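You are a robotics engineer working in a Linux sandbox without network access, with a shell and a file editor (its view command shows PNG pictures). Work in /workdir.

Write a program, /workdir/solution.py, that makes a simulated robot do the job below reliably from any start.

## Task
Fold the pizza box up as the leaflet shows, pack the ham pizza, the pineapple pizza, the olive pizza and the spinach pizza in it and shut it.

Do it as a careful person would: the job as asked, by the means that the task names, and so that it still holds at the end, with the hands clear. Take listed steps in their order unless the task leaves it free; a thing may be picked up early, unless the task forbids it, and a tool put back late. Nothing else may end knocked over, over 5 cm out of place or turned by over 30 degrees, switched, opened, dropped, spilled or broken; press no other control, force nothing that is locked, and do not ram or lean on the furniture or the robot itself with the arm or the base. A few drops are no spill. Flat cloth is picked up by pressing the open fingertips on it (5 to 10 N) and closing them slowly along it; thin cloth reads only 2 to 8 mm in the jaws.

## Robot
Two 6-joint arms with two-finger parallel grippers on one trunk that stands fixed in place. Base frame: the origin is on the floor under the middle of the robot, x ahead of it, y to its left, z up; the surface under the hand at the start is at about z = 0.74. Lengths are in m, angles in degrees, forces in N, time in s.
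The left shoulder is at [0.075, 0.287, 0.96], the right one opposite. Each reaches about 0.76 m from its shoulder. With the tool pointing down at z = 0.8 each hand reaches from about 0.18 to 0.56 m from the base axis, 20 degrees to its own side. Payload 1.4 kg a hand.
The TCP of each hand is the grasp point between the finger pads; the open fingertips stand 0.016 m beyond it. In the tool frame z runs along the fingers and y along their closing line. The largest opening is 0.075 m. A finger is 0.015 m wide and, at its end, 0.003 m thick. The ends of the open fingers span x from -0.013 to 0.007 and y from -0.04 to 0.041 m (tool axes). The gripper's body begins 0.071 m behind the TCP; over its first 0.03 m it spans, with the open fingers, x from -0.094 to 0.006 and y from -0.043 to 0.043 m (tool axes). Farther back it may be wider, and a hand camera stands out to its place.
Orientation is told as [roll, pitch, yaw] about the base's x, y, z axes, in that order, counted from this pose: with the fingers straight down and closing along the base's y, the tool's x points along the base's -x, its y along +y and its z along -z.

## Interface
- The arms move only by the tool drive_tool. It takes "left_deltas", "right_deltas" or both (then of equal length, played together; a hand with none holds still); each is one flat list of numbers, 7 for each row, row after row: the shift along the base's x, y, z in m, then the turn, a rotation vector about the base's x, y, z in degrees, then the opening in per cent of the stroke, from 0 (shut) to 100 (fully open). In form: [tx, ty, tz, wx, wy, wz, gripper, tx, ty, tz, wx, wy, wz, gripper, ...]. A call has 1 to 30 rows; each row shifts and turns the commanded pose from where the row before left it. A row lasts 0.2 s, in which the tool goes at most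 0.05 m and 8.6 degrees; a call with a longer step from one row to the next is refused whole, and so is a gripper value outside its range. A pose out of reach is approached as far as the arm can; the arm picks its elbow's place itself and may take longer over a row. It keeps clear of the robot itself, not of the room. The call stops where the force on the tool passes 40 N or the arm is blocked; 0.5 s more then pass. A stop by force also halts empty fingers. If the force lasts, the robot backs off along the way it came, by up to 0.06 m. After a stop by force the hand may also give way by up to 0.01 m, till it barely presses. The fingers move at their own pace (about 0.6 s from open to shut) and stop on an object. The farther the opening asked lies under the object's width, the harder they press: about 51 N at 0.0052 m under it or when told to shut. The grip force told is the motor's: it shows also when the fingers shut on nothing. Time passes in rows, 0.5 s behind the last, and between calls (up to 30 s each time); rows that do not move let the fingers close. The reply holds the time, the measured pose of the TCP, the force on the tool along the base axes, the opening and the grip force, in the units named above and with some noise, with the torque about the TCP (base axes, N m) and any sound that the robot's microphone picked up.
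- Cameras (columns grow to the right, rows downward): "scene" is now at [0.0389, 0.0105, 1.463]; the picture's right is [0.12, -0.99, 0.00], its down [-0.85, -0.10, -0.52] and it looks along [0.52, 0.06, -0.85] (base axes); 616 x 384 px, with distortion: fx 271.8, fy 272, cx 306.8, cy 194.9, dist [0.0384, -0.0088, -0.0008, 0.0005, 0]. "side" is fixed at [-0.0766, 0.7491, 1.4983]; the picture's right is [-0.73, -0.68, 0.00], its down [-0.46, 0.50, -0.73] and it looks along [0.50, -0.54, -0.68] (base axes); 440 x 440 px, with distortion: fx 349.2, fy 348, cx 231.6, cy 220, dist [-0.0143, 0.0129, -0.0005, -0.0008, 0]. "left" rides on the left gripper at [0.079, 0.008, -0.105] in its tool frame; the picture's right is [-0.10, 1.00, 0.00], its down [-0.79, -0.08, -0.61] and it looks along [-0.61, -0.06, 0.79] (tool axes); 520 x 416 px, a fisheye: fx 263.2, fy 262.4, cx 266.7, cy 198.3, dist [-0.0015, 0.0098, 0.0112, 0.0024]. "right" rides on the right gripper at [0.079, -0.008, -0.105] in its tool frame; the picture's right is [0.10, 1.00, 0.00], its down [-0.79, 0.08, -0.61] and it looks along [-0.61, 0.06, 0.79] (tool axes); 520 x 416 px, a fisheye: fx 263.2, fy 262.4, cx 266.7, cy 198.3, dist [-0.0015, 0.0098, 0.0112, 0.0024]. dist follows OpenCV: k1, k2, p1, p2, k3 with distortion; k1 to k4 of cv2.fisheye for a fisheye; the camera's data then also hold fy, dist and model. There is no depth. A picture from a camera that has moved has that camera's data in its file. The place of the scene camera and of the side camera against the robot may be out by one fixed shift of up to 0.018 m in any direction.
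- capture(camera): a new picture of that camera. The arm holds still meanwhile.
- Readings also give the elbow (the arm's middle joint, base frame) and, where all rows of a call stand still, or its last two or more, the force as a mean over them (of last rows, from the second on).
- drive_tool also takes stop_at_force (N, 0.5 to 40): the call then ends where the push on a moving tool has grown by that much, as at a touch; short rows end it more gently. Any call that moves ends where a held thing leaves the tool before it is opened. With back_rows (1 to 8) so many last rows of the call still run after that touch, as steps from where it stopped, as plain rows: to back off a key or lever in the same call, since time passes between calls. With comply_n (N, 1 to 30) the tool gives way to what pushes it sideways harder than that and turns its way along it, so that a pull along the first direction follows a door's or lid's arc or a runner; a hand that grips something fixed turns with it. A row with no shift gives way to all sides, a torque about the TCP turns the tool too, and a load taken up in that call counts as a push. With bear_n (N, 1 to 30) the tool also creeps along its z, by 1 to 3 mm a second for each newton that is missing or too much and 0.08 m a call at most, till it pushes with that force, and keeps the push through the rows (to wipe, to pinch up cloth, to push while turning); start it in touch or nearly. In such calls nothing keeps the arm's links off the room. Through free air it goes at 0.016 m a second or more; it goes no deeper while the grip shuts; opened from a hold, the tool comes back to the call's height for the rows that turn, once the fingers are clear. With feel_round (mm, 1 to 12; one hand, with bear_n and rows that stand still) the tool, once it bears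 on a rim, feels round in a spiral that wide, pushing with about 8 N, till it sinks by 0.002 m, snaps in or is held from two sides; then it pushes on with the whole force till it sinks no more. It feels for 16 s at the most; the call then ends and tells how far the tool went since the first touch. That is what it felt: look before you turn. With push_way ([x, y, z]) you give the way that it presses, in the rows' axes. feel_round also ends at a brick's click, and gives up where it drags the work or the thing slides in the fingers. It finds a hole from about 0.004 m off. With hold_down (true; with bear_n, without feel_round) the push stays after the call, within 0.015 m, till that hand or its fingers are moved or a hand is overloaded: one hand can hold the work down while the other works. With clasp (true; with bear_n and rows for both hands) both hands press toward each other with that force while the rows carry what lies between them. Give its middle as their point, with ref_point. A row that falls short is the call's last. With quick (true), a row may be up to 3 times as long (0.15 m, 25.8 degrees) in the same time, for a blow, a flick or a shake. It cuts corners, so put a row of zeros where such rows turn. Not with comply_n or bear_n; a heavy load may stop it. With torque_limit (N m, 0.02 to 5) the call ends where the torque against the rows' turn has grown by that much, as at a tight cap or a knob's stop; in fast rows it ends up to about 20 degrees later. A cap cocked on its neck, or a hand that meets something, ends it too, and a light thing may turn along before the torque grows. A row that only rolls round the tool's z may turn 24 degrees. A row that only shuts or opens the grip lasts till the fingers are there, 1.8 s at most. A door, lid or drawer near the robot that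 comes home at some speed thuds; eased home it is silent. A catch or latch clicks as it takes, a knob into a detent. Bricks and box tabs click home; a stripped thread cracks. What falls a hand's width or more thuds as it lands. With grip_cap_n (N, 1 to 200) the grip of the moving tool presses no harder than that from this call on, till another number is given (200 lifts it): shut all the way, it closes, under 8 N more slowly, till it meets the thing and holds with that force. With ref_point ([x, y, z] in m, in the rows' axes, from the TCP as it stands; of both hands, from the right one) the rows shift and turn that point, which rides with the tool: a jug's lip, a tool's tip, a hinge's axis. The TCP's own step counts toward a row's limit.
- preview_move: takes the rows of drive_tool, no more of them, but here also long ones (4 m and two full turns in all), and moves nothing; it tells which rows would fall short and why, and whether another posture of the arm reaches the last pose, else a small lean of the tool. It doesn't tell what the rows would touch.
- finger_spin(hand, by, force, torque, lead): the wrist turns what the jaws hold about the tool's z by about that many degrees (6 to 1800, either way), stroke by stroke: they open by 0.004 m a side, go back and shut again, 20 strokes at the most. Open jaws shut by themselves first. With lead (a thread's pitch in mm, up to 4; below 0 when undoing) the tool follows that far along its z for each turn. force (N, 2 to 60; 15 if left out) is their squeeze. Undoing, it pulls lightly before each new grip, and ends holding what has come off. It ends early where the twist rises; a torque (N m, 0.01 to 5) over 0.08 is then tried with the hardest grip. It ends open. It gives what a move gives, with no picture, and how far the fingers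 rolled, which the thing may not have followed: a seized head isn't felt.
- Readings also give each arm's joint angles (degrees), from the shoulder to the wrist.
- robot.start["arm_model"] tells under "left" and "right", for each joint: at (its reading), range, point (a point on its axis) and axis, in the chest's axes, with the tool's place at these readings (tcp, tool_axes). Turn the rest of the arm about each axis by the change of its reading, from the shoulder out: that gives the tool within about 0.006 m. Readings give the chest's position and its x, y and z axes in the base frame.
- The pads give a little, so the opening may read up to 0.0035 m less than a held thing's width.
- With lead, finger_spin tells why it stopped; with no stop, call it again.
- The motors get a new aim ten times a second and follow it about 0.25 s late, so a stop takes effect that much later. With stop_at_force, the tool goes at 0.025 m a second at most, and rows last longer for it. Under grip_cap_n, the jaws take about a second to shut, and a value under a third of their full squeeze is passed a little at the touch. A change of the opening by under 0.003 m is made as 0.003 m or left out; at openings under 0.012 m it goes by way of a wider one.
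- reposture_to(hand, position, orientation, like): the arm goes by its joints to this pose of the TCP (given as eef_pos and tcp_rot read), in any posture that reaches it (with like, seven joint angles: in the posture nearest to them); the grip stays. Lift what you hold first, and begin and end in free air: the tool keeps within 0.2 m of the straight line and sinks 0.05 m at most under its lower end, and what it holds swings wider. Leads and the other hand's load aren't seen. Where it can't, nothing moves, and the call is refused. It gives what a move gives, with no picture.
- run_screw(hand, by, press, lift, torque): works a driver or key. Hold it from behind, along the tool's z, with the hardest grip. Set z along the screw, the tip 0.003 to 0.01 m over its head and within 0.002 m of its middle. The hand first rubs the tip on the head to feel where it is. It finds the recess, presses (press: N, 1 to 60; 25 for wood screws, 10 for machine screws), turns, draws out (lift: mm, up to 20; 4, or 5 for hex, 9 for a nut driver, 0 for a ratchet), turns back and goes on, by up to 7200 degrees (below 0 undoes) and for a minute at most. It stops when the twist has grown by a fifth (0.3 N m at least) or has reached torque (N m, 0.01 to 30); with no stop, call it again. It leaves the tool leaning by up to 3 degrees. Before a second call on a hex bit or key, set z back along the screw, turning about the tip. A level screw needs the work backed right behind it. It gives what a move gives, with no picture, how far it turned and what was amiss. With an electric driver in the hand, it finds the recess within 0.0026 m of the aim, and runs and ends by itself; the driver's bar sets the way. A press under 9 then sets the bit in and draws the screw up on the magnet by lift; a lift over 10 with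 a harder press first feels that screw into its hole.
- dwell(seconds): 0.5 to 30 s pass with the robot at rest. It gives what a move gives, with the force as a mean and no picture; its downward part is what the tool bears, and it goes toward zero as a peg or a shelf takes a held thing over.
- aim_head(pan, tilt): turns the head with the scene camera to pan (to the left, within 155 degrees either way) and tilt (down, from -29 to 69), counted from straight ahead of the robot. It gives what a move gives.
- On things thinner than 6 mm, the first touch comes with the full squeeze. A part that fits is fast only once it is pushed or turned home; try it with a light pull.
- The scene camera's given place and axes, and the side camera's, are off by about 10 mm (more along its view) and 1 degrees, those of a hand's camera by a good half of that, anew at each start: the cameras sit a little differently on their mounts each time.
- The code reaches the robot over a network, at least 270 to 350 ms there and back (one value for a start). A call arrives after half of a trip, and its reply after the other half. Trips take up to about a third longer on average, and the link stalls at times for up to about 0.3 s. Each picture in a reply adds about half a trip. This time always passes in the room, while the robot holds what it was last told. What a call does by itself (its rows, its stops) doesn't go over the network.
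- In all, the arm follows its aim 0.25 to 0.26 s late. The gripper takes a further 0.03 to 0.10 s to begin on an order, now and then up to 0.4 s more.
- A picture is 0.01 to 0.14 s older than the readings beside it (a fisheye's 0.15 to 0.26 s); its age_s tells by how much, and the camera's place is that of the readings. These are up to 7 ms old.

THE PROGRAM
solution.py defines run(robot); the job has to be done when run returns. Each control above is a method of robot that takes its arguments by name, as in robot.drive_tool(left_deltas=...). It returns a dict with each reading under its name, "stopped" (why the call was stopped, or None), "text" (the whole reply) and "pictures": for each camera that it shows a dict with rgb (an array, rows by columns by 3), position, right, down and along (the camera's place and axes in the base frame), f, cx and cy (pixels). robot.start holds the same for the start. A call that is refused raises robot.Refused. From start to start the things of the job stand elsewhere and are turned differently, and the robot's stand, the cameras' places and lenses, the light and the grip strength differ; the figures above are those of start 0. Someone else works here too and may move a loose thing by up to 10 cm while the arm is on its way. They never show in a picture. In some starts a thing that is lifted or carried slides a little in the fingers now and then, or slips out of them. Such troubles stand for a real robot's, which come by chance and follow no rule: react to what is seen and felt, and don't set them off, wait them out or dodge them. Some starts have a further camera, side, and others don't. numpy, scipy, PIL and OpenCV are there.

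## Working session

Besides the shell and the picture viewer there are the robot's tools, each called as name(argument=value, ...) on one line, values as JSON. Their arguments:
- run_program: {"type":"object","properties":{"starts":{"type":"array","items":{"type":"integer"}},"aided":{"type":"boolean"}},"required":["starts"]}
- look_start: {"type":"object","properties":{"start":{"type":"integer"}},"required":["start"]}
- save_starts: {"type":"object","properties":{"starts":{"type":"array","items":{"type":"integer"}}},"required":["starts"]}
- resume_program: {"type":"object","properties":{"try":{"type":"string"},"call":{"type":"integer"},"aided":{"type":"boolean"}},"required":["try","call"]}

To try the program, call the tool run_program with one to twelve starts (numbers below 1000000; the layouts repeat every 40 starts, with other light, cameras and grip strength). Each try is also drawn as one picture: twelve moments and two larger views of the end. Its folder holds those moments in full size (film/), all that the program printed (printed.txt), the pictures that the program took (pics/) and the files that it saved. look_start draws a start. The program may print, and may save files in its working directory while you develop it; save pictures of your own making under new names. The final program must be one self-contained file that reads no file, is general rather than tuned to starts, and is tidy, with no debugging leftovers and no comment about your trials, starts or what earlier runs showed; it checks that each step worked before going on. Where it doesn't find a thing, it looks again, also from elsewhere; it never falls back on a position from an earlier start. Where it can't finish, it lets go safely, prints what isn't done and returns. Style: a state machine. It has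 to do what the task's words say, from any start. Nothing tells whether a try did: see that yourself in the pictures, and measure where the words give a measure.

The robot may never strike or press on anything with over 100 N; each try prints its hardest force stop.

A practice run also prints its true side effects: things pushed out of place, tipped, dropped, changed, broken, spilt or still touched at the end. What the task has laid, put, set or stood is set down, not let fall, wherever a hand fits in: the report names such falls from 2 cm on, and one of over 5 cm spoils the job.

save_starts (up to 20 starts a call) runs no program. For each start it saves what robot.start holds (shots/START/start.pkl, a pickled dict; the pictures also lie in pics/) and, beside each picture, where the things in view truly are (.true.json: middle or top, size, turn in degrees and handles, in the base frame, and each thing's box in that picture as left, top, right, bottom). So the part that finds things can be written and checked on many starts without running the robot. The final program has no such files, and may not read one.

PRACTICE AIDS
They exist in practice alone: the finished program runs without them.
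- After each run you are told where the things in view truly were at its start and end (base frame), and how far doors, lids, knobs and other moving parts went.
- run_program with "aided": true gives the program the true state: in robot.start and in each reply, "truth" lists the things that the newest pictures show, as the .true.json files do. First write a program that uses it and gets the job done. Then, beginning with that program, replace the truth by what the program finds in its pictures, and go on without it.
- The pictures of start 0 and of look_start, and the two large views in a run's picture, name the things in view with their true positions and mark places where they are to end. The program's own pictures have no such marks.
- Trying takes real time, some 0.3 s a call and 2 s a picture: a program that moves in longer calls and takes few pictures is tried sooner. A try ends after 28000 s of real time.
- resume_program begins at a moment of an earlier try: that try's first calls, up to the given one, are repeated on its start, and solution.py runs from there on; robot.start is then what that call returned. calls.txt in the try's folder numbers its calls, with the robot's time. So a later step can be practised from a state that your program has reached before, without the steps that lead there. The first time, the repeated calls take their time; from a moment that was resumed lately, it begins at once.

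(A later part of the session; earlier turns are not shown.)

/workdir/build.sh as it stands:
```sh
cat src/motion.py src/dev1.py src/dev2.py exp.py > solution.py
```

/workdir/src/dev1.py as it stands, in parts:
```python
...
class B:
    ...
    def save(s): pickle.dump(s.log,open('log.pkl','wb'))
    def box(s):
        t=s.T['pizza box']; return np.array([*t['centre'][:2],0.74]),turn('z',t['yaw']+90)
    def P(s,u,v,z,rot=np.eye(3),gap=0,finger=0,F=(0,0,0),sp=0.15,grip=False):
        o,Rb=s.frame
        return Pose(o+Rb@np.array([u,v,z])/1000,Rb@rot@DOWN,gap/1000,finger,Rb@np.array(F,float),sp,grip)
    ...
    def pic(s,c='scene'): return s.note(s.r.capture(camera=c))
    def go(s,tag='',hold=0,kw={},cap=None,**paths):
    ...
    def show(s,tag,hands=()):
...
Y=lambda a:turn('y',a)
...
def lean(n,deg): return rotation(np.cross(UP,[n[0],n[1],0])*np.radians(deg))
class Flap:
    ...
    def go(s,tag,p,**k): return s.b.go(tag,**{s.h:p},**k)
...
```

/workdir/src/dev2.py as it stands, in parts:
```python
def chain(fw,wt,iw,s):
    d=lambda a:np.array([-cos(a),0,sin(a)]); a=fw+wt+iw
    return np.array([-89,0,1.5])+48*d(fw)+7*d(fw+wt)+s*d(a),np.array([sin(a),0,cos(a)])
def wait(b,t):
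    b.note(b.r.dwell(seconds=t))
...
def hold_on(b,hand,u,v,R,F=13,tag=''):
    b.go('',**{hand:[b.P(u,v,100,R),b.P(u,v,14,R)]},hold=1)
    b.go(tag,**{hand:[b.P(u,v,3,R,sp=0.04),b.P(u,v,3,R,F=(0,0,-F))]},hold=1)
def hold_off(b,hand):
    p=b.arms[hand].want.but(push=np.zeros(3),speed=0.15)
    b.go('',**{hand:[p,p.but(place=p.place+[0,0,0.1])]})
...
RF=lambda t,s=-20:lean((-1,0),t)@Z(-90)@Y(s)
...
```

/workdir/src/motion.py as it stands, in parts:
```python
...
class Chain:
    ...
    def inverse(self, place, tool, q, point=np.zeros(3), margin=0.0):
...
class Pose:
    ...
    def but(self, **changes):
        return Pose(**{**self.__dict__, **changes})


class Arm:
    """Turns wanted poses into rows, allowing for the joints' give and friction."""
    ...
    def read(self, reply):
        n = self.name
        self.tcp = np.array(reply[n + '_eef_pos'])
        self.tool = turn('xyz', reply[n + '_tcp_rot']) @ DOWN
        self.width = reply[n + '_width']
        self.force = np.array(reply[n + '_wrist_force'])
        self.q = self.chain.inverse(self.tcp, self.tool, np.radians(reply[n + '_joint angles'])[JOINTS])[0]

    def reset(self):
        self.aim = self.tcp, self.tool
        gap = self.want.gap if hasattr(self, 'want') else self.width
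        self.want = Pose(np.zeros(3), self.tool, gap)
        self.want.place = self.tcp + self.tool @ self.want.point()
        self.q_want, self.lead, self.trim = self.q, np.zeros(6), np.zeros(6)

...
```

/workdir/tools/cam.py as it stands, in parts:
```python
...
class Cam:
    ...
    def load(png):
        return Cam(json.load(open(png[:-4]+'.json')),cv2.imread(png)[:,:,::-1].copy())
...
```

resume_program(try="043_start0", call=184, aided=true)

```text
start 0: the program ran to its end; ended at 753 s after 31 calls; force stops 0; side effects: pizza box is still touched; pizza box front is still touched; pizza box inner is still touched; picture: runs/045_start0/film.png
truly, at the start (base frame, m): pizza box middle [0.373, 0.142, 0.741], turned -92.0 degrees; ham pizza middle [0.41, -0.065, 0.759], turned 70.0 degrees; pizza box inside top [0.374, 0.142, 0.743], turned -92.0 degrees; pineapple pizza middle [0.379, -0.15, 0.759], turned 140.0 degrees; olive pizza middle [0.494, -0.096, 0.759], turned -150.0 degrees; spinach pizza middle [0.463, -0.181, 0.759], turned -80.0 degrees; small beech board middle [0.437, -0.123, 0.745], turned 70.0 degrees; pizza box right front ear middle [0.254, 0.028, 0.741], turned to -0.0 degrees (shut 90.0, open 0.0); pizza box front wall middle [0.26, 0.146, 0.741], turned to -0.0 degrees (shut 90.0, open 0.0); pizza box wall top middle [0.232, 0.147, 0.741], turned to -0.0 degrees (shut 90.0, open 0.0); pizza box inner wall middle [0.205, 0.148, 0.741], turned to 0.0 degrees (shut 90.0, open 0.0); pizza box right side middle [0.369, 0.024, 0.741], turned to 0.0 degrees (shut 90.0, open 0.0); pizza box left front ear middle [0.262, 0.264, 0.741], turned to -0.0 degrees (shut 90.0, open 0.0); pizza box left side middle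 [0.376, 0.261, 0.741], turned to 0.0 degrees (shut 90.0, open 0.0); napkin middle [0.536, -0.398, 0.759], its own corners [[0.519, -0.476, 0.741], [0.457, -0.378, 0.741], [0.627, -0.301, 0.741], [0.66, -0.479, 0.741]], 32% lying open; pizza box right back ear middle [0.482, 0.021, 0.741], turned to 0.0 degrees (shut 90.0, open 0.0)
truly, at the end (base frame, m): pizza box middle [0.424, 0.146, 0.741], turned -92.0 degrees; ham pizza middle [0.41, -0.067, 0.759], turned 70.0 degrees; pizza box inside top [0.426, 0.146, 0.743], turned -92.0 degrees; pineapple pizza middle [0.379, -0.151, 0.759], turned 140.0 degrees; olive pizza middle [0.494, -0.097, 0.759], turned -150.0 degrees; spinach pizza middle [0.464, -0.182, 0.759], turned -80.0 degrees; pizza box wall top middle [0.335, 0.148, 0.793], turned to 7.3 degrees (shut 90.0, open 0.0); pizza box inner wall middle [0.352, 0.148, 0.779], turned to 127.9 degrees (shut 90.0, open 0.0); pizza box front wall middle [0.335, 0.148, 0.766], turned to 89.8 degrees (shut 90.0, open 0.0); pizza box right side middle [0.421, 0.05, 0.766], turned to 85.9 degrees (shut 90.0, open 0.0); pizza box left front ear middle [0.34, 0.214, 0.767], turned to 89.6 degrees (shut 90.0, open 0.0); pizza box right front ear middle [0.336, 0.082, 0.768], turned to 89.6 degrees (shut 90.0, open 0.0); pizza box right back ear middle [0.506, 0.074, 0.767], turned to 92.9 degrees (shut 90.0, open 0.0); pizza box back wall middle [0.537, 0.142, 0.742], turned to 0.1 degrees (shut 90.0, open 0.0); pizza box left side middle [0.427, 0.241, 0.766], turned to 87.0 degrees (shut 90.0, open 0.0); pizza box left back ear middle [0.51, 0.212, 0.767], turned to 94.0 degrees (shut 90.0, open 0.0)
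truly, parts that move: pizza box right front ear turns from 90 (shut) to 0 (open) degrees: -0 at the start, -0 to 90.9 on the way, 89.6 at the end; pizza box front wall turns from 90 (shut) to 0 (open) degrees: -0 at the start, -0 to 90.5 on the way, 89.8 at the end; pizza box wall top turns from 90 (shut) to 0 (open) degrees: -0 at the start, -0 to 7.3 on the way, 7.3 at the end; pizza box inner wall turns from 90 (shut) to 0 (open) degrees: 0 at the start, 0 to 127.9 on the way, 127.9 at the end; pizza box right side turns from 90 (shut) to 0 (open) degrees: 0 at the start, 0 to 89.3 on the way, 85.9 at the end; pizza box left front ear turns from 90 (shut) to 0 (open) degrees: -0 at the start, -0 to 91.5 on the way, 89.6 at the end; pizza box left side turns from 90 (shut) to 0 (open) degrees: 0 at the start, 0 to 87.1 on the way, 87 at the end; pizza box right back ear turns from 90 (shut) to 0 (open) degrees: 0 at the start, 0 to 93 on the way, 92.9 at the end
187 hold R[3 -42 1] e[-2 -2 -2] F[1 2 -18] M[0 0 0] w0/40 | 414 143 741 1 iw=90 lbe=94 lfe=88 ls=87 rbe=93 rfe=84 rs=88 wt=3 
188 pinch L[-144 15 23] e[0 3 -3] F[2 1 -3] M[-1 0 0] w3/17 | 414 143 741 1 iw=88 wt=2 
189 lift L[-113 16 57] e[-3 4 0] F[11 -3 -1] M[0 1 1] w3/17 | 414 143 741 1 fw=44 iw=89 rs=87 wt=4 
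190 back L[-132 15 46] e[-2 3 2] F[-5 0 1] M[-1 0 2] w3/17 | 414 143 741 1 fw=25 iw=86 wt=3 
191 open L[-163 14 8] e[-3 2 0] F[-5 1 3] M[0 -1 1] w75/0 | 414 143 741 1 fw=20 iw=88 
193 raise 1 x[0 0 0] L[-137 10 7] e[1 -2 0] F[6 0 -3] M[0 -1 -1] w75/1 | 414 143 741 1  
195 raise 1 x[ 2  0 -5] L[-132 11 19] e[-2 -1 1] F[0 1 2] M[0 -1 -1] w75/1 | 415 143 741 1 fw=31 
197 raise 1 x[ 4  1 -4] L[-127 12 24] e[-9 0 -3] F[-1 4 1] M[1 -3 0] w75/2 | 415 143 741 1 fw=37 rs=86 
199 raise 1 x[ 5  0 -4] L[-107 16 30] e[-2 5 -2] F[0 1 2] M[0 -3 0] w75/2 | 415 144 741 1 fw=57 rfe=85 
201 raise 1 x[-1  1  6] L[-104 16 25] e[-6 5 -7] F[0 0 4] M[0 -1 1] w75/2 | 415 144 741 1 fw=55 
203 raise 1 x[2 0 5] L[-104 17 23] e[-9 6 -7] F[6 0 -5] M[0 -4 0] w75/2 | 416 144 741 1 fw=54 
206 lean 2 x[ 2 -2  6] L[-96 16 27] e[-2 7 -3] F[10 -3 0] M[-1 -2 -1] w75/3 | 418 145 741 0 fw=70 rfe=87 rs=85 
207 close L[-90 6 38] e[8 -2 8] F[3 -1 -5] M[-2 -3 1] w52/2 | 422 145 741 -1 fw=90 lfe=92 rfe=91 
210 press 1 x[ 4 -3 -1] L[-89 1 41] e[11 -4 11] F[8 -3 5] M[-1 0 0] w43/2 | 423 146 741 -2 lfe=91 
212 press 1 x[ 4 -3 -4] L[-90 -1 38] e[10 -6 9] F[3 -1 3] M[-1 1 0] w38/0 | 424 146 741 -2 lfe=90 rfe=90 
214 press 1 x[-2  1  5] L[-91 -2 32] e[9 -6 4] F[5 -1 -2] M[0 1 -1] w28/1 | 424 146 741 -2 fw=89 iw=119 wt=6 
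STOP stopped in row 3 (left hand): the held thing left the tool; the commanded pose is now the measured one []
215  L[-91 -2 32] e[10 -7 6] F[1 0 -1] M[-1 0 0] w24/2 | 424 146 741 -2 fw=90 iw=128 rs=86 wt=7
```

```bash
cd /workdir && cat > tools/jl.py <<'E'
import sys,pickle,numpy as np
sys.path.insert(0,'/workdir/src')
from motion import *
np.set_printoptions(precision=1,suppress=True,linewidth=200)
log=pickle.load(open('/workdir/runs/%s/log.pkl'%sys.argv[1],'rb'))
h=sys.argv[2]; a=Arm(h,log[0][0])
print(np.degrees(a.chain.limits).T)
for i in range(int(sys.argv[3]),min(len(log),int(sys.argv[4])+1)):
    r,st=log[i]
    if h+'_eef_pos' not in r: continue
    a.read(r); s=st[h]
    qa=a.chain.inverse(*s['aim'],a.q)[0]
    print(i,'q',np.degrees(a.q),'want-q',np.degrees(s['q_want']-a.q),'aim-q',np.degrees(qa-a.q),'lead',s['lead'],'F',-a.force, 'wrist',np.round(1000*a.chain.points[3]) if 0 else '')
E
python tools/jl.py 045_start0 left 189 215
```

```text
[[-148.  -88.    2.  -88.    2. -118.]
 [ 173.  118.  175.   88.  178.  118.]]
189 q [ 17.8  54.2  82.3  84.7  57.8 -75.3] want-q [ 0.1 -0.3 -0.1 -0.7 -0.9  0.5] aim-q [-0.4  0.5 -1.6 -0.2 -1.6 -0. ] lead [-1.  1. -1.  1. -1. -1.] F [10.7 -2.4 -0.9] wrist 
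190 q [ 22.3  29.9 114.   51.7  62.5 -67. ] want-q [ 0.2 -0.5  0.8 -1.9 -0.3  1.3] aim-q [ 0.4 -1.5  1.3 -2.5  0.3  1.8] lead [ 1. -1.  1. -1.  1.  1.] F [-5.1 -0.1  1.3] wrist 
191 q [ 33.   10.3 150.8  -1.1  79.4 -56.2] want-q [ 0.3 -0.   0.2 -1.3  0.6  0.2] aim-q [ 0.6 -1.   0.7 -1.9  1.2  0.7] lead [ 1. -1.  1. -1.  1.  1.] F [-4.8  1.3  2.7] wrist 
192 q [ 31.4  13.  147.9  -3.2  80.2 -57.8] want-q [-0.2 -0.2  0.5 -0.3  0.1 -0.5] aim-q [-0.6  0.7 -1.  -2.   1.  -1.2] lead [-1.  1. -1. -1.  1. -1.] F [ 6.3 -1.3 -2.3] wrist 
193 q [ 31.3  13.1 147.9  -3.2  80.1 -58. ] want-q [-0.1 -0.3  0.6 -0.3  0.2 -0.3] aim-q [-0.6  0.6 -0.9 -1.7  1.4 -1.1] lead [-1.  1. -1. -1.  1. -1.] F [ 5.7 -0.1 -2.9] wrist 
194 q [ 32.4   8.2 151.6  -6.8  82.7 -58.3] want-q [ 0.2  0.3  0.  -0.7  1.2 -0.1] aim-q [ 0.3 -0.9  0.2 -2.7  2.7 -1.1] lead [ 1. -1.  1. -1.  1. -1.] F [-3.4  2.   1.3] wrist 
195 q [ 32.5   8.1 151.6  -6.9  83.  -58.4] want-q [ 0.2  0.4 -0.  -0.6  0.9 -0. ] aim-q [ 0.2 -0.6  0.1 -3.1  2.9 -1.2] lead [ 1. -1.  1. -1.  1. -1.] F [0.1 0.8 1.5] wrist 
196 q [ 33.5   5.9 154.1 -10.4  85.2 -59. ] want-q [ 0.2 -0.1 -0.  -1.8  2.1 -0.2] aim-q [ 0.1 -0.8  0.1 -4.5  4.4 -1.5] lead [ 1. -1.  1. -1.  1. -1.] F [-1.6  2.2  1.7] wrist 
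197 q [ 33.6   5.9 154.1 -10.5  85.5 -59.2] want-q [ 0.1 -0.2  0.  -1.7  1.8 -0. ] aim-q [-0.2 -0.9 -0.  -5.4  5.1 -1.7] lead [ 1. -1.  1. -1.  1. -1.] F [-0.6  3.6  1.3] wrist 
198 q [ 34.2   5.3 156.6 -16.2  89.3 -60.4] want-q [ 0.4 -0.2  0.1 -2.8  1.4 -0. ] aim-q [-0.1 -1.  -0.1 -6.8  5.4 -1.9] lead [ 1. -1.  1. -1.  1. -1.] F [-0.3  3.3  3.5] wrist 
199 q [ 34.3   5.1 156.8 -18.1  91.  -61. ] want-q [ 0.2  0.  -0.1 -0.9 -0.3  0.5] aim-q [-0.2 -1.  -0.6 -6.1  3.9 -1.5] lead [ 1. -1.  1. -1.  1. -1.] F [0.1 1.1 1.9] wrist 
200 q [ 35.7   7.6 160.6 -27.8  93.5 -61.5] want-q [ 0.8 -1.   0.1 -1.5  1.1  0.3] aim-q [ 0.4  0.1 -0.5 -6.1  4.3 -1.4] lead [ 1.  1.  1. -1.  1. -1.] F [ 1.3 -0.8 -3.8] wrist 
201 q [ 36.3   7.6 160.7 -28.3  94.5 -61.5] want-q [ 0.1 -1.  -0.  -1.1  0.1  0.2] aim-q [-0.  -0.9 -0.8 -6.8  3.5 -1.6] lead [ 1.  1.  1. -1.  1. -1.] F [0.1 0.4 3.9] wrist 
202 q [ 38.9  10.3 165.1 -39.3  98.3 -62.1] want-q [ 0.2  0.7  0.2 -4.7  1.2 -0.4] aim-q [  0.2   0.7  -0.2 -10.1   4.1  -2. ] lead [ 1.  1.  1. -1.  1. -1.] F [ 3.2  0.2 -3.6] wrist 
203 q [ 39.2  11.  165.5 -41.3  99.4 -62.2] want-q [-0.2  0.1 -0.2 -2.7  0.1 -0.4] aim-q [-0.3 -0.  -1.1 -9.6  3.4 -2.3] lead [ 1.  1.  1. -1.  1. -1.] F [ 5.6 -0.1 -4.7] wrist 
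204 q [ 38.3  11.4 165.3 -42.2  99.4 -62.6] want-q [ 0.1  0.  -0.3 -1.9 -0.4 -0.4] aim-q [ -0.8  -0.2  -3.2 -10.2   2.   -2.5] lead [-1.  1. -1. -1. -1. -1.] F [11.6 -4.1 -4.1] wrist 
205 q [ 38.1  11.5 165.2 -42.8  99.5 -63.1] want-q [ 0.2 -0.1 -0.2 -1.4 -0.5  0.1] aim-q [ -0.6  -0.4  -3.5 -10.8   1.7  -2. ] lead [-1.  1. -1. -1. -1. -1.] F [11.1 -4.8 -3.2] wrist 
206 q [ 37.9  11.5 165.2 -43.2  99.5 -63.3] want-q [ 0.4 -0.1 -0.2 -1.  -0.5  0.3] aim-q [ -0.2  -0.6  -3.6 -11.3   1.2  -1.8] lead [-1.  1. -1. -1. -1. -1.] F [ 9.8 -2.6 -0. ] wrist 
207 q [ 39.8  13.6 166.4 -49.7 101.2 -62.3] want-q [ 0.2  0.9  0.4  0.9 -1.   0.4] aim-q [ 0.2  0.4 -1.3 -9.3  1.9 -0.6] lead [ 1.  1.  1. -1.  1.  1.] F [ 3.  -1.5 -4.7] wrist 
209 q [ 38.1  10.4 163.5 -40.7  97.8 -61. ] want-q [-0.1  0.8  0.2  2.1 -1.3  0.1] aim-q [-0.6 -1.5 -3.1 -6.1 -0.6 -0.6] lead [-1. -1. -1.  1. -1.  1.] F [ 8.2 -2.6  7.6] wrist 
210 q [ 37.8  10.3 163.4 -40.1  97.2 -61. ] want-q [ 0.2  1.   0.4  1.5 -0.7  0. ] aim-q [-0.3 -0.9 -2.7 -5.3 -0.7 -0.4] lead [-1. -1. -1.  1. -1.  1.] F [ 8.  -2.9  5. ] wrist 
211 q [ 34.9   8.5 158.3 -27.7  91.4 -60.2] want-q [ 0.2  0.6  0.5  1.8  0.  -0.2] aim-q [-0.1 -0.4 -2.  -2.7 -1.1 -0.1] lead [-1. -1. -1.  1. -1.  1.] F [ 4.1 -1.9  4.7] wrist 
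212 q [ 34.8   8.5 158.3 -27.6  91.1 -60.3] want-q [ 0.3  0.7  0.5  1.7  0.3 -0.1] aim-q [-0.  -0.1 -1.7 -1.4 -1.   0.2] lead [-1. -1. -1.  1. -1.  1.] F [ 3.3 -1.1  3. ] wrist 
213 q [ 31.6   9.9 151.5 -14.5  84.7 -60. ] want-q [ 0.2 -0.4  0.2  2.8  0.7 -0.3] aim-q [-0.2  1.6 -1.5  0.2 -0.3 -0.3] lead [-1.   1.  -1.   1.  -1.   0.6] F [ 7.3 -3.2 -4.7] wrist 
214 q [ 31.5   9.9 151.2 -13.7  84.6 -60.1] want-q [ 0.2 -0.5  0.5  2.   0.8 -0.2] aim-q [-0.2  1.1 -0.8  1.8  0.2  0. ] lead [-1.   1.  -1.   1.  -1.   0.6] F [ 5.4 -0.7 -2. ] wrist 
215 q [ 29.2  11.6 144.5  -2.2  80.3 -60.7] want-q [-0.2  0.5  0.4  1.5  0.1 -0.1] aim-q [-0.7  1.4 -0.9  1.9  0.4 -0.8] lead [-1.  1. -1.  1. -1. -1.] F [ 1.3 -0.3 -1.1] wrist 
```

```bash
cd /workdir && cat > exp.py <<'E'
def run(robot):
    b=B(robot,('045_start0',215)); b.frame=b.box(); P=b.P; R=RF; v=12
    b.strict=False
    b.L.reset(); b.R.reset()
    b.pic('left')
    N=lambda z,t,gap,F=(3,0),**k:P(-92,v,z,R(t),gap,-1,F=(F[0],0,F[1]),sp=0.06,**k)
    for z,t,g,F in ((28,16,22,(2,-2)),(26,10,18,(2,-2)),(24,5,14,(1,-2)),(22,0,12,(1,-1))):
        b.go('p',left=N(z,t,g,F),hold=3,cap=40)
    b.pic('left')
    b.go('squeeze',left=b.L.want.but(grip=True),hold=4,cap=200)
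    b.pic('left')
    b.go('open',left=b.L.want.but(grip=False,gap=0.04,push=np.zeros(3)),hold=2)
    b.pic('left')
    b.save()
E
sh build.sh
```

```text
(no output)
```

resume_program(try="045_start0", call=215, aided=true)

```text
start 0: the program ran to its end; ended at 768 s after 10 calls; force stops 0; side effects: pizza box front is still touched; pizza box inner is still touched; pizza box right side is still touched; picture: runs/046_start0/film.png
truly, at the start (base frame, m): pizza box middle [0.373, 0.142, 0.741], turned -92.0 degrees; ham pizza middle [0.41, -0.065, 0.759], turned 70.0 degrees; pizza box inside top [0.374, 0.142, 0.743], turned -92.0 degrees; pineapple pizza middle [0.379, -0.15, 0.759], turned 140.0 degrees; olive pizza middle [0.494, -0.096, 0.759], turned -150.0 degrees; spinach pizza middle [0.463, -0.181, 0.759], turned -80.0 degrees; small beech board middle [0.437, -0.123, 0.745], turned 70.0 degrees; pizza box right front ear middle [0.254, 0.028, 0.741], turned to -0.0 degrees (shut 90.0, open 0.0); pizza box front wall middle [0.26, 0.146, 0.741], turned to -0.0 degrees (shut 90.0, open 0.0); pizza box wall top middle [0.232, 0.147, 0.741], turned to -0.0 degrees (shut 90.0, open 0.0); pizza box inner wall middle [0.205, 0.148, 0.741], turned to 0.0 degrees (shut 90.0, open 0.0); pizza box right side middle [0.369, 0.024, 0.741], turned to 0.0 degrees (shut 90.0, open 0.0); pizza box left front ear middle [0.262, 0.264, 0.741], turned to -0.0 degrees (shut 90.0, open 0.0); pizza box left side middle [0.376, 0.261, 0.741], turned to 0.0 degrees (shut 90.0, open 0.0); napkin middle [0.536, -0.398, 0.759], its own corners [[0.519, -0.476, 0.741], [0.457, -0.378, 0.741], [0.627, -0.301, 0.741], [0.66, -0.479, 0.741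]], 32% lying open; pizza box right back ear middle [0.482, 0.021, 0.741], turned to 0.0 degrees (shut 90.0, open 0.0)
truly, at the end (base frame, m): pizza box middle [0.433, 0.149, 0.742], turned -92.0 degrees; ham pizza middle [0.41, -0.067, 0.759], turned 70.0 degrees; pizza box inside top [0.435, 0.149, 0.743], turned -92.0 degrees; pineapple pizza middle [0.379, -0.151, 0.759], turned 140.0 degrees; olive pizza middle [0.494, -0.097, 0.759], turned -150.0 degrees; spinach pizza middle [0.464, -0.182, 0.759], turned -80.0 degrees; pizza box inner wall middle [0.359, 0.152, 0.782], turned to 113.2 degrees (shut 90.0, open 0.0); pizza box front wall middle [0.341, 0.153, 0.766], turned to 83.9 degrees (shut 90.0, open 0.0); pizza box wall top middle [0.34, 0.153, 0.793], turned to 19.5 degrees (shut 90.0, open 0.0); pizza box right side middle [0.429, 0.055, 0.766], turned to 89.0 degrees (shut 90.0, open 0.0); pizza box left front ear middle [0.349, 0.218, 0.767], turned to 89.2 degrees (shut 90.0, open 0.0); pizza box right front ear middle [0.344, 0.088, 0.766], turned to 89.1 degrees (shut 90.0, open 0.0); pizza box right back ear middle [0.515, 0.078, 0.766], turned to 92.8 degrees (shut 90.0, open 0.0); pizza box left side middle [0.437, 0.244, 0.766], turned to 89.0 degrees (shut 90.0, open 0.0); pizza box back wall middle [0.546, 0.145, 0.742], turned to 0.0 degrees (shut 90.0, open 0.0); pizza box left back ear middle [0.519, 0.213, 0.766], turned to 93.9 degrees (shut 90.0, open 0.0)
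truly, parts that move: pizza box right front ear turns from 90 (shut) to 0 (open) degrees: -0 at the start, -0 to 90.9 on the way, 89.1 at the end; pizza box front wall turns from 90 (shut) to 0 (open) degrees: -0 at the start, -0 to 90.7 on the way, 83.9 at the end; pizza box wall top turns from 90 (shut) to 0 (open) degrees: -0 at the start, -0 to 48.7 on the way, 19.5 at the end; pizza box inner wall turns from 90 (shut) to 0 (open) degrees: 0 at the start, 0 to 131.9 on the way, 113.2 at the end; pizza box right side turns from 90 (shut) to 0 (open) degrees: 0 at the start, 0 to 89.3 on the way, 89 at the end; pizza box left front ear turns from 90 (shut) to 0 (open) degrees: -0 at the start, -0 to 91.5 on the way, 89.2 at the end; pizza box left side turns from 90 (shut) to 0 (open) degrees: 0 at the start, 0 to 89 on the way, 89 at the end; pizza box right back ear turns from 90 (shut) to 0 (open) degrees: 0 at the start, 0 to 93 on the way, 92.8 at the end
217 p L[-90 1 32] e[10 -8 4] F[6 1 -4] M[0 0 -1] w21/8 | 431 146 741 -4 fw=90 iw=132 lbe=94 lfe=90 ls=87 rbe=93 rfe=90 rs=86 wt=8 
STOP stopped in row 4 (left hand): the held thing left the tool; the commanded pose is now the measured one []
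218 p L[-79 -1 34] e[0 0 0] F[0 -1 -1] M[0 0 0] w25/0 | 441 145 742 -5 fw=88 iw=125 ls=88 rfe=89 rs=87 wt=13 
219 p L[-90 -1 31] e[21 -8 7] F[4 1 -4] M[-1 1 0] w15/15 | 442 145 741 -5 fw=90 iw=131 rfe=90 rs=88 wt=26 
220 p L[-90 -1 31] e[21 -7 9] F[6 1 -7] M[1 1 0] w13/16 | 442 145 741 -5 iw=129 ls=89 wt=35 
222 squeeze L[-90 -1 31] e[19 -8 9] F[3 0 -6] M[1 -2 2] w10/51 | 441 146 742 -4 fw=91 iw=127 rs=89 wt=47 
224 open L[-95 4 23] e[6 -4 1] F[4 1 -2] M[0 1 0] w41/0 | 433 149 741 -2 fw=84 iw=110 lfe=89 rfe=89 wt=22
```

```bash
cd /workdir
cat > exp.py <<'E'
def run(robot):
    b=B(robot,('046_start0',222)); b.frame=b.box(); P=b.P; R=RF; v=0
    b.strict=False
    hold_off(b,'right')
    N=lambda z,t,gap,F=(0,0),**k:P(-85.5,v,z,R(t),gap,0,F=(F[0],0,F[1]),sp=0.04,**k)
    b.go('loosen',left=N(31,0,16),hold=2)
    b.frame=b.box()
    b.go('down',left=N(9,0,16,(0,-5)),hold=3)
    b.frame=b.box()
    for cap in (15,30,200):
        b.go('squeeze',left=N(9,0,10,(0,-5),grip=True),hold=6,cap=cap)
    b.pic('left')
    wait(b,10); b.show('held')
    for k in range(2):
        b.go('loosen',left=N(9,0,14),hold=2)
        b.go('squeeze',left=N(9,0,10,(0,-10),grip=True),hold=4)
    b.go('open',left=N(9,0,50),hold=2)
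    b.pic('left')
    b.save()
E
sh build.sh
```

```text
(no output)
```

resume_program(try="046_start0", call=222, aided=true)

```text
start 0: the program ran to its end; ended at 800 s after 14 calls; force stops 0; side effects: pizza box roll is still touched; picture: runs/047_start0/film.png
truly, at the start (base frame, m): pizza box middle [0.373, 0.142, 0.741], turned -92.0 degrees; ham pizza middle [0.41, -0.065, 0.759], turned 70.0 degrees; pizza box inside top [0.374, 0.142, 0.743], turned -92.0 degrees; pineapple pizza middle [0.379, -0.15, 0.759], turned 140.0 degrees; olive pizza middle [0.494, -0.096, 0.759], turned -150.0 degrees; spinach pizza middle [0.463, -0.181, 0.759], turned -80.0 degrees; small beech board middle [0.437, -0.123, 0.745], turned 70.0 degrees; pizza box right front ear middle [0.254, 0.028, 0.741], turned to -0.0 degrees (shut 90.0, open 0.0); pizza box front wall middle [0.26, 0.146, 0.741], turned to -0.0 degrees (shut 90.0, open 0.0); pizza box wall top middle [0.232, 0.147, 0.741], turned to -0.0 degrees (shut 90.0, open 0.0); pizza box inner wall middle [0.205, 0.148, 0.741], turned to 0.0 degrees (shut 90.0, open 0.0); pizza box right side middle [0.369, 0.024, 0.741], turned to 0.0 degrees (shut 90.0, open 0.0); pizza box left front ear middle [0.262, 0.264, 0.741], turned to -0.0 degrees (shut 90.0, open 0.0); pizza box left side middle [0.376, 0.261, 0.741], turned to 0.0 degrees (shut 90.0, open 0.0); napkin middle [0.536, -0.398, 0.759], its own corners [[0.519, -0.476, 0.741], [0.457, -0.378, 0.741], [0.627, -0.301, 0.741], [0.66, -0.479, 0.741]], 32% lying open; pizza box right back ear middle [0.482, 0.021, 0.741], turned to 0.0 degrees (shut 90.0, open 0.0)
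truly, at the end (base frame, m): pizza box middle [0.423, 0.155, 0.742], turned -90.0 degrees; ham pizza middle [0.41, -0.067, 0.759], turned 70.0 degrees; pizza box inside top [0.425, 0.155, 0.743], turned -90.0 degrees; pineapple pizza middle [0.379, -0.151, 0.759], turned 140.0 degrees; olive pizza middle [0.494, -0.097, 0.759], turned -150.0 degrees; spinach pizza middle [0.464, -0.182, 0.759], turned -80.0 degrees; pizza box front wall middle [0.331, 0.156, 0.766], turned to 83.7 degrees (shut 90.0, open 0.0); pizza box inner wall middle [0.35, 0.156, 0.78], turned to 100.7 degrees (shut 90.0, open 0.0); pizza box wall top middle [0.33, 0.156, 0.792], turned to 35.6 degrees (shut 90.0, open 0.0); pizza box left front ear middle [0.337, 0.221, 0.766], turned to 89.2 degrees (shut 90.0, open 0.0); pizza box right front ear middle [0.336, 0.091, 0.766], turned to 89.2 degrees (shut 90.0, open 0.0); pizza box right side middle [0.422, 0.061, 0.766], turned to 89.3 degrees (shut 90.0, open 0.0); pizza box left side middle [0.424, 0.249, 0.766], turned to 89.3 degrees (shut 90.0, open 0.0); pizza box right back ear middle [0.507, 0.087, 0.766], turned to 92.4 degrees (shut 90.0, open 0.0); pizza box back wall middle [0.536, 0.154, 0.742], turned to -0.0 degrees (shut 90.0, open 0.0); pizza box left back ear middle [0.507, 0.222, 0.766], turned to 93.5 degrees (shut 90.0, open 0.0)
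truly, parts that move: pizza box right front ear turns from 90 (shut) to 0 (open) degrees: -0 at the start, -0 to 90 on the way, 89.2 at the end; pizza box front wall turns from 90 (shut) to 0 (open) degrees: -0 at the start, -0 to 90.7 on the way, 83.7 at the end; pizza box wall top turns from 90 (shut) to 0 (open) degrees: -0 at the start, -0 to 58.5 on the way, 35.6 at the end; pizza box inner wall turns from 90 (shut) to 0 (open) degrees: 0 at the start, 0 to 131.9 on the way, 100.7 at the end; pizza box right side turns from 90 (shut) to 0 (open) degrees: 0 at the start, 0 to 89.4 on the way, 89.3 at the end; pizza box left front ear turns from 90 (shut) to 0 (open) degrees: -0 at the start, -0 to 90 on the way, 89.2 at the end; pizza box left side turns from 90 (shut) to 0 (open) degrees: 0 at the start, 0 to 89.5 on the way, 89.3 at the end; pizza box right back ear turns from 90 (shut) to 0 (open) degrees: 0 at the start, 0 to 92.9 on the way, 92.4 at the end
224 loosen L[-83 -2 30] e[0 -2 -1] F[7 -2 -1] M[1 0 -1] w15/3 | 438 148 742 -3 fw=90 iw=127 lbe=94 lfe=90 ls=89 rbe=93 rfe=90 rs=89 wt=37 
225 down L[-85 -1 9] e[-2 -2 0] F[-1 -1 -9] M[0 -1 1] w15/5 | 435 149 741 -2 iw=125 rbe=92 wt=46 
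226 squeeze L[-87 -2 7] e[-1 -1 -2] F[-4 0 -2] M[1 -1 2] w9/22 | 435 150 742 -2 fw=91 iw=122 wt=58 
227 squeeze L[-87 -2 7] e[-1 -1 -2] F[-5 1 -1] M[1 -1 1] w8/36 | 435 150 742 -2 iw=121 
228 squeeze L[-87 -2 7] e[-1 -1 -2] F[-5 1 0] M[1 -1 1] w8/36 | 435 150 742 -2  
230 held | 434 151 742 -2  
231 loosen L[-85 -1 7] e[-1 0 -2] F[-3 -1 3] M[1 0 1] w13/5 | 433 152 742 -1 fw=90 iw=123 wt=51 
232 squeeze L[-88 -1 6] e[-3 1 -3] F[-4 0 -5] M[2 -1 1] w8/50 | 434 153 742 -1 fw=91 iw=122 wt=57 
233 loosen L[-84 -1 6] e[-3 2 -3] F[-4 1 3] M[0 0 1] w14/5 | 430 154 742 -1 fw=90 iw=124 wt=49 
234 squeeze L[-87 -2 5] e[-5 3 -4] F[-4 -1 -5] M[1 -2 1] w8/50 | 432 155 742 -1 fw=91 iw=122 ls=90 wt=57 
235 open L[-80 -1 8] e[-7 2 -1] F[0 0 1] M[1 0 0] w50/0 | 423 155 742 0 fw=84 iw=101 lfe=89 ls=89 rfe=89 wt=36
```

```bash
cd /workdir
cat > exp.py <<'E'
def run(robot):
    b=B(robot,('047_start0',235)); b.frame=b.box(); P=b.P; R=RF; v=0
    b.strict=False
    b.go('out',left=[P(-73,0,10,R(0),75),P(-73,0,100,R(0),75)])
    b.frame=b.box()
    G=lambda z,F=0,**k:P(-107,0,z,Y(20),40,0,F=(F*0.25,0,-F),**k)
    b.go('over',left=[G(100),G(60)],hold=1)
    b.go('touch',left=G(48,sp=0.04),hold=1)
    b.pic('left')
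    for F in (8,16,22,26,30,33,36):
        b.go('F%d'%F,left=G(46,F),hold=2)
    b.pic('left')
    b.go('off',left=[G(48),G(100)])
    b.pic('left'); b.show('end')
    b.save()
E
sh build.sh
```

```text
(no output)
```

resume_program(try="047_start0", call=235, aided=true)

```text
start 0: the program ran to its end; ended at 817 s after 14 calls; force stops 0; side effects: none; picture: runs/048_start0/film.png
truly, at the start (base frame, m): pizza box middle [0.373, 0.142, 0.741], turned -92.0 degrees; ham pizza middle [0.41, -0.065, 0.759], turned 70.0 degrees; pizza box inside top [0.374, 0.142, 0.743], turned -92.0 degrees; pineapple pizza middle [0.379, -0.15, 0.759], turned 140.0 degrees; olive pizza middle [0.494, -0.096, 0.759], turned -150.0 degrees; spinach pizza middle [0.463, -0.181, 0.759], turned -80.0 degrees; small beech board middle [0.437, -0.123, 0.745], turned 70.0 degrees; pizza box right front ear middle [0.254, 0.028, 0.741], turned to -0.0 degrees (shut 90.0, open 0.0); pizza box front wall middle [0.26, 0.146, 0.741], turned to -0.0 degrees (shut 90.0, open 0.0); pizza box wall top middle [0.232, 0.147, 0.741], turned to -0.0 degrees (shut 90.0, open 0.0); pizza box inner wall middle [0.205, 0.148, 0.741], turned to 0.0 degrees (shut 90.0, open 0.0); pizza box right side middle [0.369, 0.024, 0.741], turned to 0.0 degrees (shut 90.0, open 0.0); pizza box left front ear middle [0.262, 0.264, 0.741], turned to -0.0 degrees (shut 90.0, open 0.0); pizza box left side middle [0.376, 0.261, 0.741], turned to 0.0 degrees (shut 90.0, open 0.0); napkin middle [0.536, -0.398, 0.759], its own corners [[0.519, -0.476, 0.741], [0.457, -0.378, 0.741], [0.627, -0.301, 0.741], [0.66, -0.479, 0.741]], 32% lying open; pizza box right back ear middle [0.482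, 0.021, 0.741], turned to 0.0 degrees (shut 90.0, open 0.0)
truly, at the end (base frame, m): pizza box middle [0.439, 0.153, 0.741], turned -90.0 degrees; ham pizza middle [0.41, -0.067, 0.759], turned 70.0 degrees; pizza box inside top [0.441, 0.153, 0.743], turned -90.0 degrees; pineapple pizza middle [0.379, -0.151, 0.759], turned 140.0 degrees; olive pizza middle [0.494, -0.097, 0.759], turned -150.0 degrees; spinach pizza middle [0.464, -0.182, 0.759], turned -80.0 degrees; pizza box inner wall middle [0.343, 0.152, 0.789], turned to 90.0 degrees (shut 90.0, open 0.0); pizza box wall top middle [0.32, 0.152, 0.783], turned to 30.3 degrees (shut 90.0, open 0.0); pizza box front wall middle [0.335, 0.152, 0.761], turned to 52.3 degrees (shut 90.0, open 0.0); pizza box right side middle [0.439, 0.058, 0.766], turned to 89.0 degrees (shut 90.0, open 0.0); pizza box left front ear middle [0.352, 0.217, 0.766], turned to 88.0 degrees (shut 90.0, open 0.0); pizza box right front ear middle [0.352, 0.087, 0.766], turned to 86.6 degrees (shut 90.0, open 0.0); pizza box right back ear middle [0.524, 0.086, 0.766], turned to 92.4 degrees (shut 90.0, open 0.0); pizza box left side middle [0.438, 0.247, 0.766], turned to 89.0 degrees (shut 90.0, open 0.0); pizza box back wall middle [0.552, 0.153, 0.741], turned to 0.0 degrees (shut 90.0, open 0.0); pizza box left back ear middle [0.523, 0.221, 0.766], turned to 93.5 degrees (shut 90.0, open 0.0)
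truly, parts that move: pizza box right front ear turns from 90 (shut) to 0 (open) degrees: -0 at the start, -0 to 90 on the way, 86.6 at the end; pizza box front wall turns from 90 (shut) to 0 (open) degrees: -0 at the start, -0 to 90.7 on the way, 52.3 at the end; pizza box wall top turns from 90 (shut) to 0 (open) degrees: -0 at the start, -0 to 58.5 on the way, 30.3 at the end; pizza box inner wall turns from 90 (shut) to 0 (open) degrees: 0 at the start, 0 to 127 on the way, 90 at the end; pizza box right side turns from 90 (shut) to 0 (open) degrees: 0 at the start, 0 to 89.4 on the way, 89 at the end; pizza box left front ear turns from 90 (shut) to 0 (open) degrees: -0 at the start, -0 to 90 on the way, 88 at the end; pizza box left side turns from 90 (shut) to 0 (open) degrees: 0 at the start, 0 to 89.5 on the way, 89 at the end; pizza box right back ear turns from 90 (shut) to 0 (open) degrees: 0 at the start, 0 to 92.8 on the way, 92.4 at the end
236 out L[-81 1 101] e[8 -1 1] F[1 0 3] M[0 1 0] w75/0 | 439 153 741 0 fw=52 iw=90 lbe=94 lfe=88 ls=89 rbe=92 rfe=87 rs=89 wt=30 
STOP None ['left hand out of reach, approached as far as the arm can: row 10 (row 10: the arm would meet the other arm; short by 0.001 m and 3.0 degrees)']
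237 over L[-103 2 99] e[0 0 0] F[8 -3 0] M[1 1 0] w50/0 | 439 153 741 0  
STOP None ['left hand out of reach, approached as far as the arm can: row 1 (row 1: the arm would meet the other arm; short by 0.01 m and 6.0 degrees)']
238 touch L[-104 2 100] e[0 0 0] F[8 -2 0] M[2 1 1] w40/0 | 439 153 741 0  
STOP None ['left hand out of reach, approached as far as the arm can: row 1 (row 1: the arm would meet the other arm; short by 0.02 m and 7.0 degrees)']
240 F8 L[-104 2 100] e[0 0 0] F[8 -3 0] M[1 1 0] w40/0 | 439 153 741 0  
STOP None ['left hand out of reach, approached as far as the arm can: row 1 (row 1: the arm would meet the other arm; short by 0.023 m and 7.0 degrees)']
241 F16 L[-104 2 100] e[0 0 0] F[8 -2 -1] M[2 1 1] w40/0 | 439 153 741 0  
STOP None ['left hand out of reach, approached as far as the arm can: row 1 (row 1: the arm would meet the other arm; short by 0.029 m and 7.0 degrees)']
242 F22 L[-104 2 100] e[0 0 0] F[7 -2 -1] M[1 1 1] w40/0 | 439 153 741 0  
STOP None ['left hand out of reach, approached as far as the arm can: row 1 (row 1: the arm would meet the other arm; short by 0.028 m and 6.0 degrees)']
243 F26 L[-104 2 101] e[0 0 0] F[8 -3 0] M[1 1 1] w40/0 | 439 153 741 0  
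STOP None ['left hand out of reach, approached as far as the arm can: row 1 (row 1: the arm would meet the other arm; short by 0.026 m and 5.0 degrees)']
244 F30 L[-104 2 101] e[0 0 0] F[8 -2 0] M[1 1 1] w40/1 | 439 153 741 0  
STOP None ['left hand out of reach, approached as far as the arm can: row 1 (row 1: the arm would meet the other arm; short by 0.027 m and 5.0 degrees)']
245 F33 L[-104 2 101] e[0 0 0] F[8 -3 0] M[2 1 1] w40/0 | 439 153 741 0  
STOP None ['left hand out of reach, approached as far as the arm can: row 1 (row 1: the arm would meet the other arm; short by 0.025 m and 5.0 degrees)']
246 F36 L[-104 2 101] e[0 0 0] F[8 -3 0] M[1 1 1] w40/0 | 439 153 741 0  
STOP None ['left hand out of reach, approached as far as the arm can: row 1 (row 1: the arm would meet the other arm; short by 0.014 m and 7.0 degrees)']
248 off L[-104 2 101] e[0 0 0] F[7 -3 0] M[1 1 1] w40/0 | 439 153 741 0  
249 end | 439 153 741 0
```

```bash
cd /workdir && cat > exp.py <<'E'
def run(robot):
    b=B(robot,('047_start0',234)); b.frame=b.box(); P=b.P; R=RF; v=0
    b.go('park',right=P(0,-300,200))
    N=lambda v,z,s,gap,F=0,**k:P(-85.5,v,z,R(0,s),gap,0,F=(0,0,-F),**{'sp':0.05,**k})
    b.L.want.gap=0.009
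    b.go('loosen',left=N(0,8,-20,15),hold=2)
    b.frame=b.box()
    b.go('over',left=[N(25,20,0,15),N(55,34,30,15)],hold=2)
    b.frame=b.box()
    b.pic('left')
    b.go('close',left=N(55,34,30,11),hold=2)
    for z in (26,20,14):
        b.go('down',left=N(55,z,30,11,3),hold=2)
    b.pic('left'); b.pic()
    b.save()
E
sh build.sh
```

```text
(no output)
```

resume_program(try="047_start0", call=234, aided=true)

```text
start 0: the program ran to its end; ended at 809 s after 5 calls; force stops 0; side effects: pizza box front is still touched; pizza box inner is still touched; pizza box right side is still touched; picture: runs/049_start0/film.png
truly, at the start (base frame, m): pizza box middle [0.373, 0.142, 0.741], turned -92.0 degrees; ham pizza middle [0.41, -0.065, 0.759], turned 70.0 degrees; pizza box inside top [0.374, 0.142, 0.743], turned -92.0 degrees; pineapple pizza middle [0.379, -0.15, 0.759], turned 140.0 degrees; olive pizza middle [0.494, -0.096, 0.759], turned -150.0 degrees; spinach pizza middle [0.463, -0.181, 0.759], turned -80.0 degrees; small beech board middle [0.437, -0.123, 0.745], turned 70.0 degrees; pizza box right front ear middle [0.254, 0.028, 0.741], turned to -0.0 degrees (shut 90.0, open 0.0); pizza box front wall middle [0.26, 0.146, 0.741], turned to -0.0 degrees (shut 90.0, open 0.0); pizza box wall top middle [0.232, 0.147, 0.741], turned to -0.0 degrees (shut 90.0, open 0.0); pizza box inner wall middle [0.205, 0.148, 0.741], turned to 0.0 degrees (shut 90.0, open 0.0); pizza box right side middle [0.369, 0.024, 0.741], turned to 0.0 degrees (shut 90.0, open 0.0); pizza box left front ear middle [0.262, 0.264, 0.741], turned to -0.0 degrees (shut 90.0, open 0.0); pizza box left side middle [0.376, 0.261, 0.741], turned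 to 0.0 degrees (shut 90.0, open 0.0); napkin middle [0.536, -0.398, 0.759], its own corners [[0.519, -0.476, 0.741], [0.457, -0.378, 0.741], [0.627, -0.301, 0.741], [0.66, -0.479, 0.741]], 32% lying open; pizza box right back ear middle [0.482, 0.021, 0.741], turned to 0.0 degrees (shut 90.0, open 0.0)
truly, at the end (base frame, m): pizza box middle [0.431, 0.25, 0.768], turned -91.0 degrees; ham pizza middle [0.41, -0.067, 0.759], turned 70.0 degrees; pizza box inside top [0.433, 0.25, 0.769], turned -91.0 degrees; pineapple pizza middle [0.379, -0.151, 0.759], turned 140.0 degrees; olive pizza middle [0.494, -0.097, 0.759], turned -150.0 degrees; spinach pizza middle [0.464, -0.182, 0.759], turned -80.0 degrees; pizza box front wall middle [0.342, 0.245, 0.789], turned to 90.6 degrees (shut 90.0, open 0.0); pizza box inner wall middle [0.348, 0.244, 0.793], turned to 122.1 degrees (shut 90.0, open 0.0); pizza box wall top middle [0.345, 0.239, 0.814], turned to 57.1 degrees (shut 90.0, open 0.0); pizza box right side middle [0.43, 0.153, 0.766], turned to 89.6 degrees (shut 90.0, open 0.0); pizza box left side middle [0.432, 0.335, 0.816], turned to 89.6 degrees (shut 90.0, open 0.0); pizza box left back ear middle [0.516, 0.308, 0.81], turned to 93.5 degrees (shut 90.0, open 0.0); pizza box right back ear middle [0.515, 0.178, 0.775], turned to 92.4 degrees (shut 90.0, open 0.0); pizza box back wall middle [0.545, 0.248, 0.771], turned to 1.7 degrees (shut 90.0, open 0.0); small beech board middle [0.437, -0.124, 0.745], turned 70.0 degrees; pizza box lid middle [0.652, 0.246, 0.777], turned to 0.7 degrees (shut 90.0, open 0.0)
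truly, parts that move: pizza box right front ear turns from 90 (shut) to 0 (open) degrees: -0 at the start, -0 to 90 on the way, 90 at the end; pizza box front wall turns from 90 (shut) to 0 (open) degrees: -0 at the start, -0 to 90.7 on the way, 90.6 at the end; pizza box wall top turns from 90 (shut) to 0 (open) degrees: -0 at the start, -0 to 58.5 on the way, 57.1 at the end; pizza box inner wall turns from 90 (shut) to 0 (open) degrees: 0 at the start, 0 to 127 on the way, 122.1 at the end; pizza box right side turns from 90 (shut) to 0 (open) degrees: 0 at the start, 0 to 89.6 on the way, 89.6 at the end; pizza box left front ear turns from 90 (shut) to 0 (open) degrees: -0 at the start, -0 to 90 on the way, 90 at the end; pizza box left side turns from 90 (shut) to 0 (open) degrees: 0 at the start, 0 to 89.6 on the way, 89.6 at the end; pizza box right back ear turns from 90 (shut) to 0 (open) degrees: 0 at the start, 0 to 92.8 on the way, 92.4 at the end
235 park R[3 -296 196] e[3 4 -4] F[2 0 3] M[-1 0 1] w0/39 | 432 155 742 -1 fw=91 iw=122 lbe=94 lfe=90 ls=90 rbe=92 rfe=90 rs=89 wt=57 
236 loosen L[-84 1 7] e[-2 0 -1] F[-5 2 4] M[0 -1 1] w14/4 | 428 156 742 0 fw=90 iw=124 wt=48 
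237 over L[-86 1 30] e[3 -6 -4] F[5 -4 -2] M[2 -1 2] w14/4 | 431 204 766 0 iw=123 wt=49 
STOP stopped in row 7 (left hand): the held thing left the tool; the commanded pose is now the measured one []
239 close L[-88 3 31] e[-2 -5 -3] F[1 0 0] M[1 0 1] w9/41 | 431 250 768 -1 bw=2 fw=91 iw=122 rs=90 wt=57
```

```bash
cd /workdir && cat > exp.py <<'E'
def run(robot):
    b=B(robot,('047_start0',234)); b.frame=b.box(); P=b.P; R=RF; v=0
    b.strict=False
    hold_on(b,'right',15,-40,lean((0,-1),30),15,'hold')
    N=lambda v,z,s,gap,F=0,Fv=0,**k:P(-85.5,v,z,R(0,s),gap,0,F=(0,Fv,-F),**{'sp':0.05,**k})
    b.L.want.gap=0.009
    b.go('loosen',left=N(0,10,-20,22),hold=2)
    b.frame=b.box()
    b.go('slide',left=[N(48,10,-15,22,Fv=2),N(48,3,-15,22,8)],hold=2)
    hold_off(b,'right')
    b.go('park',right=P(0,-330,200))
    b.frame=b.box()
    b.go('close',left=N(48,3,-15,14,10),hold=2)
    for s in (0,10,15,20,25):
        b.go('pitch%d'%s,left=N(48,3,s,14,10),hold=2)
    b.pic('left'); b.pic()
    b.save()
E
sh build.sh
```

```text
(no output)
```

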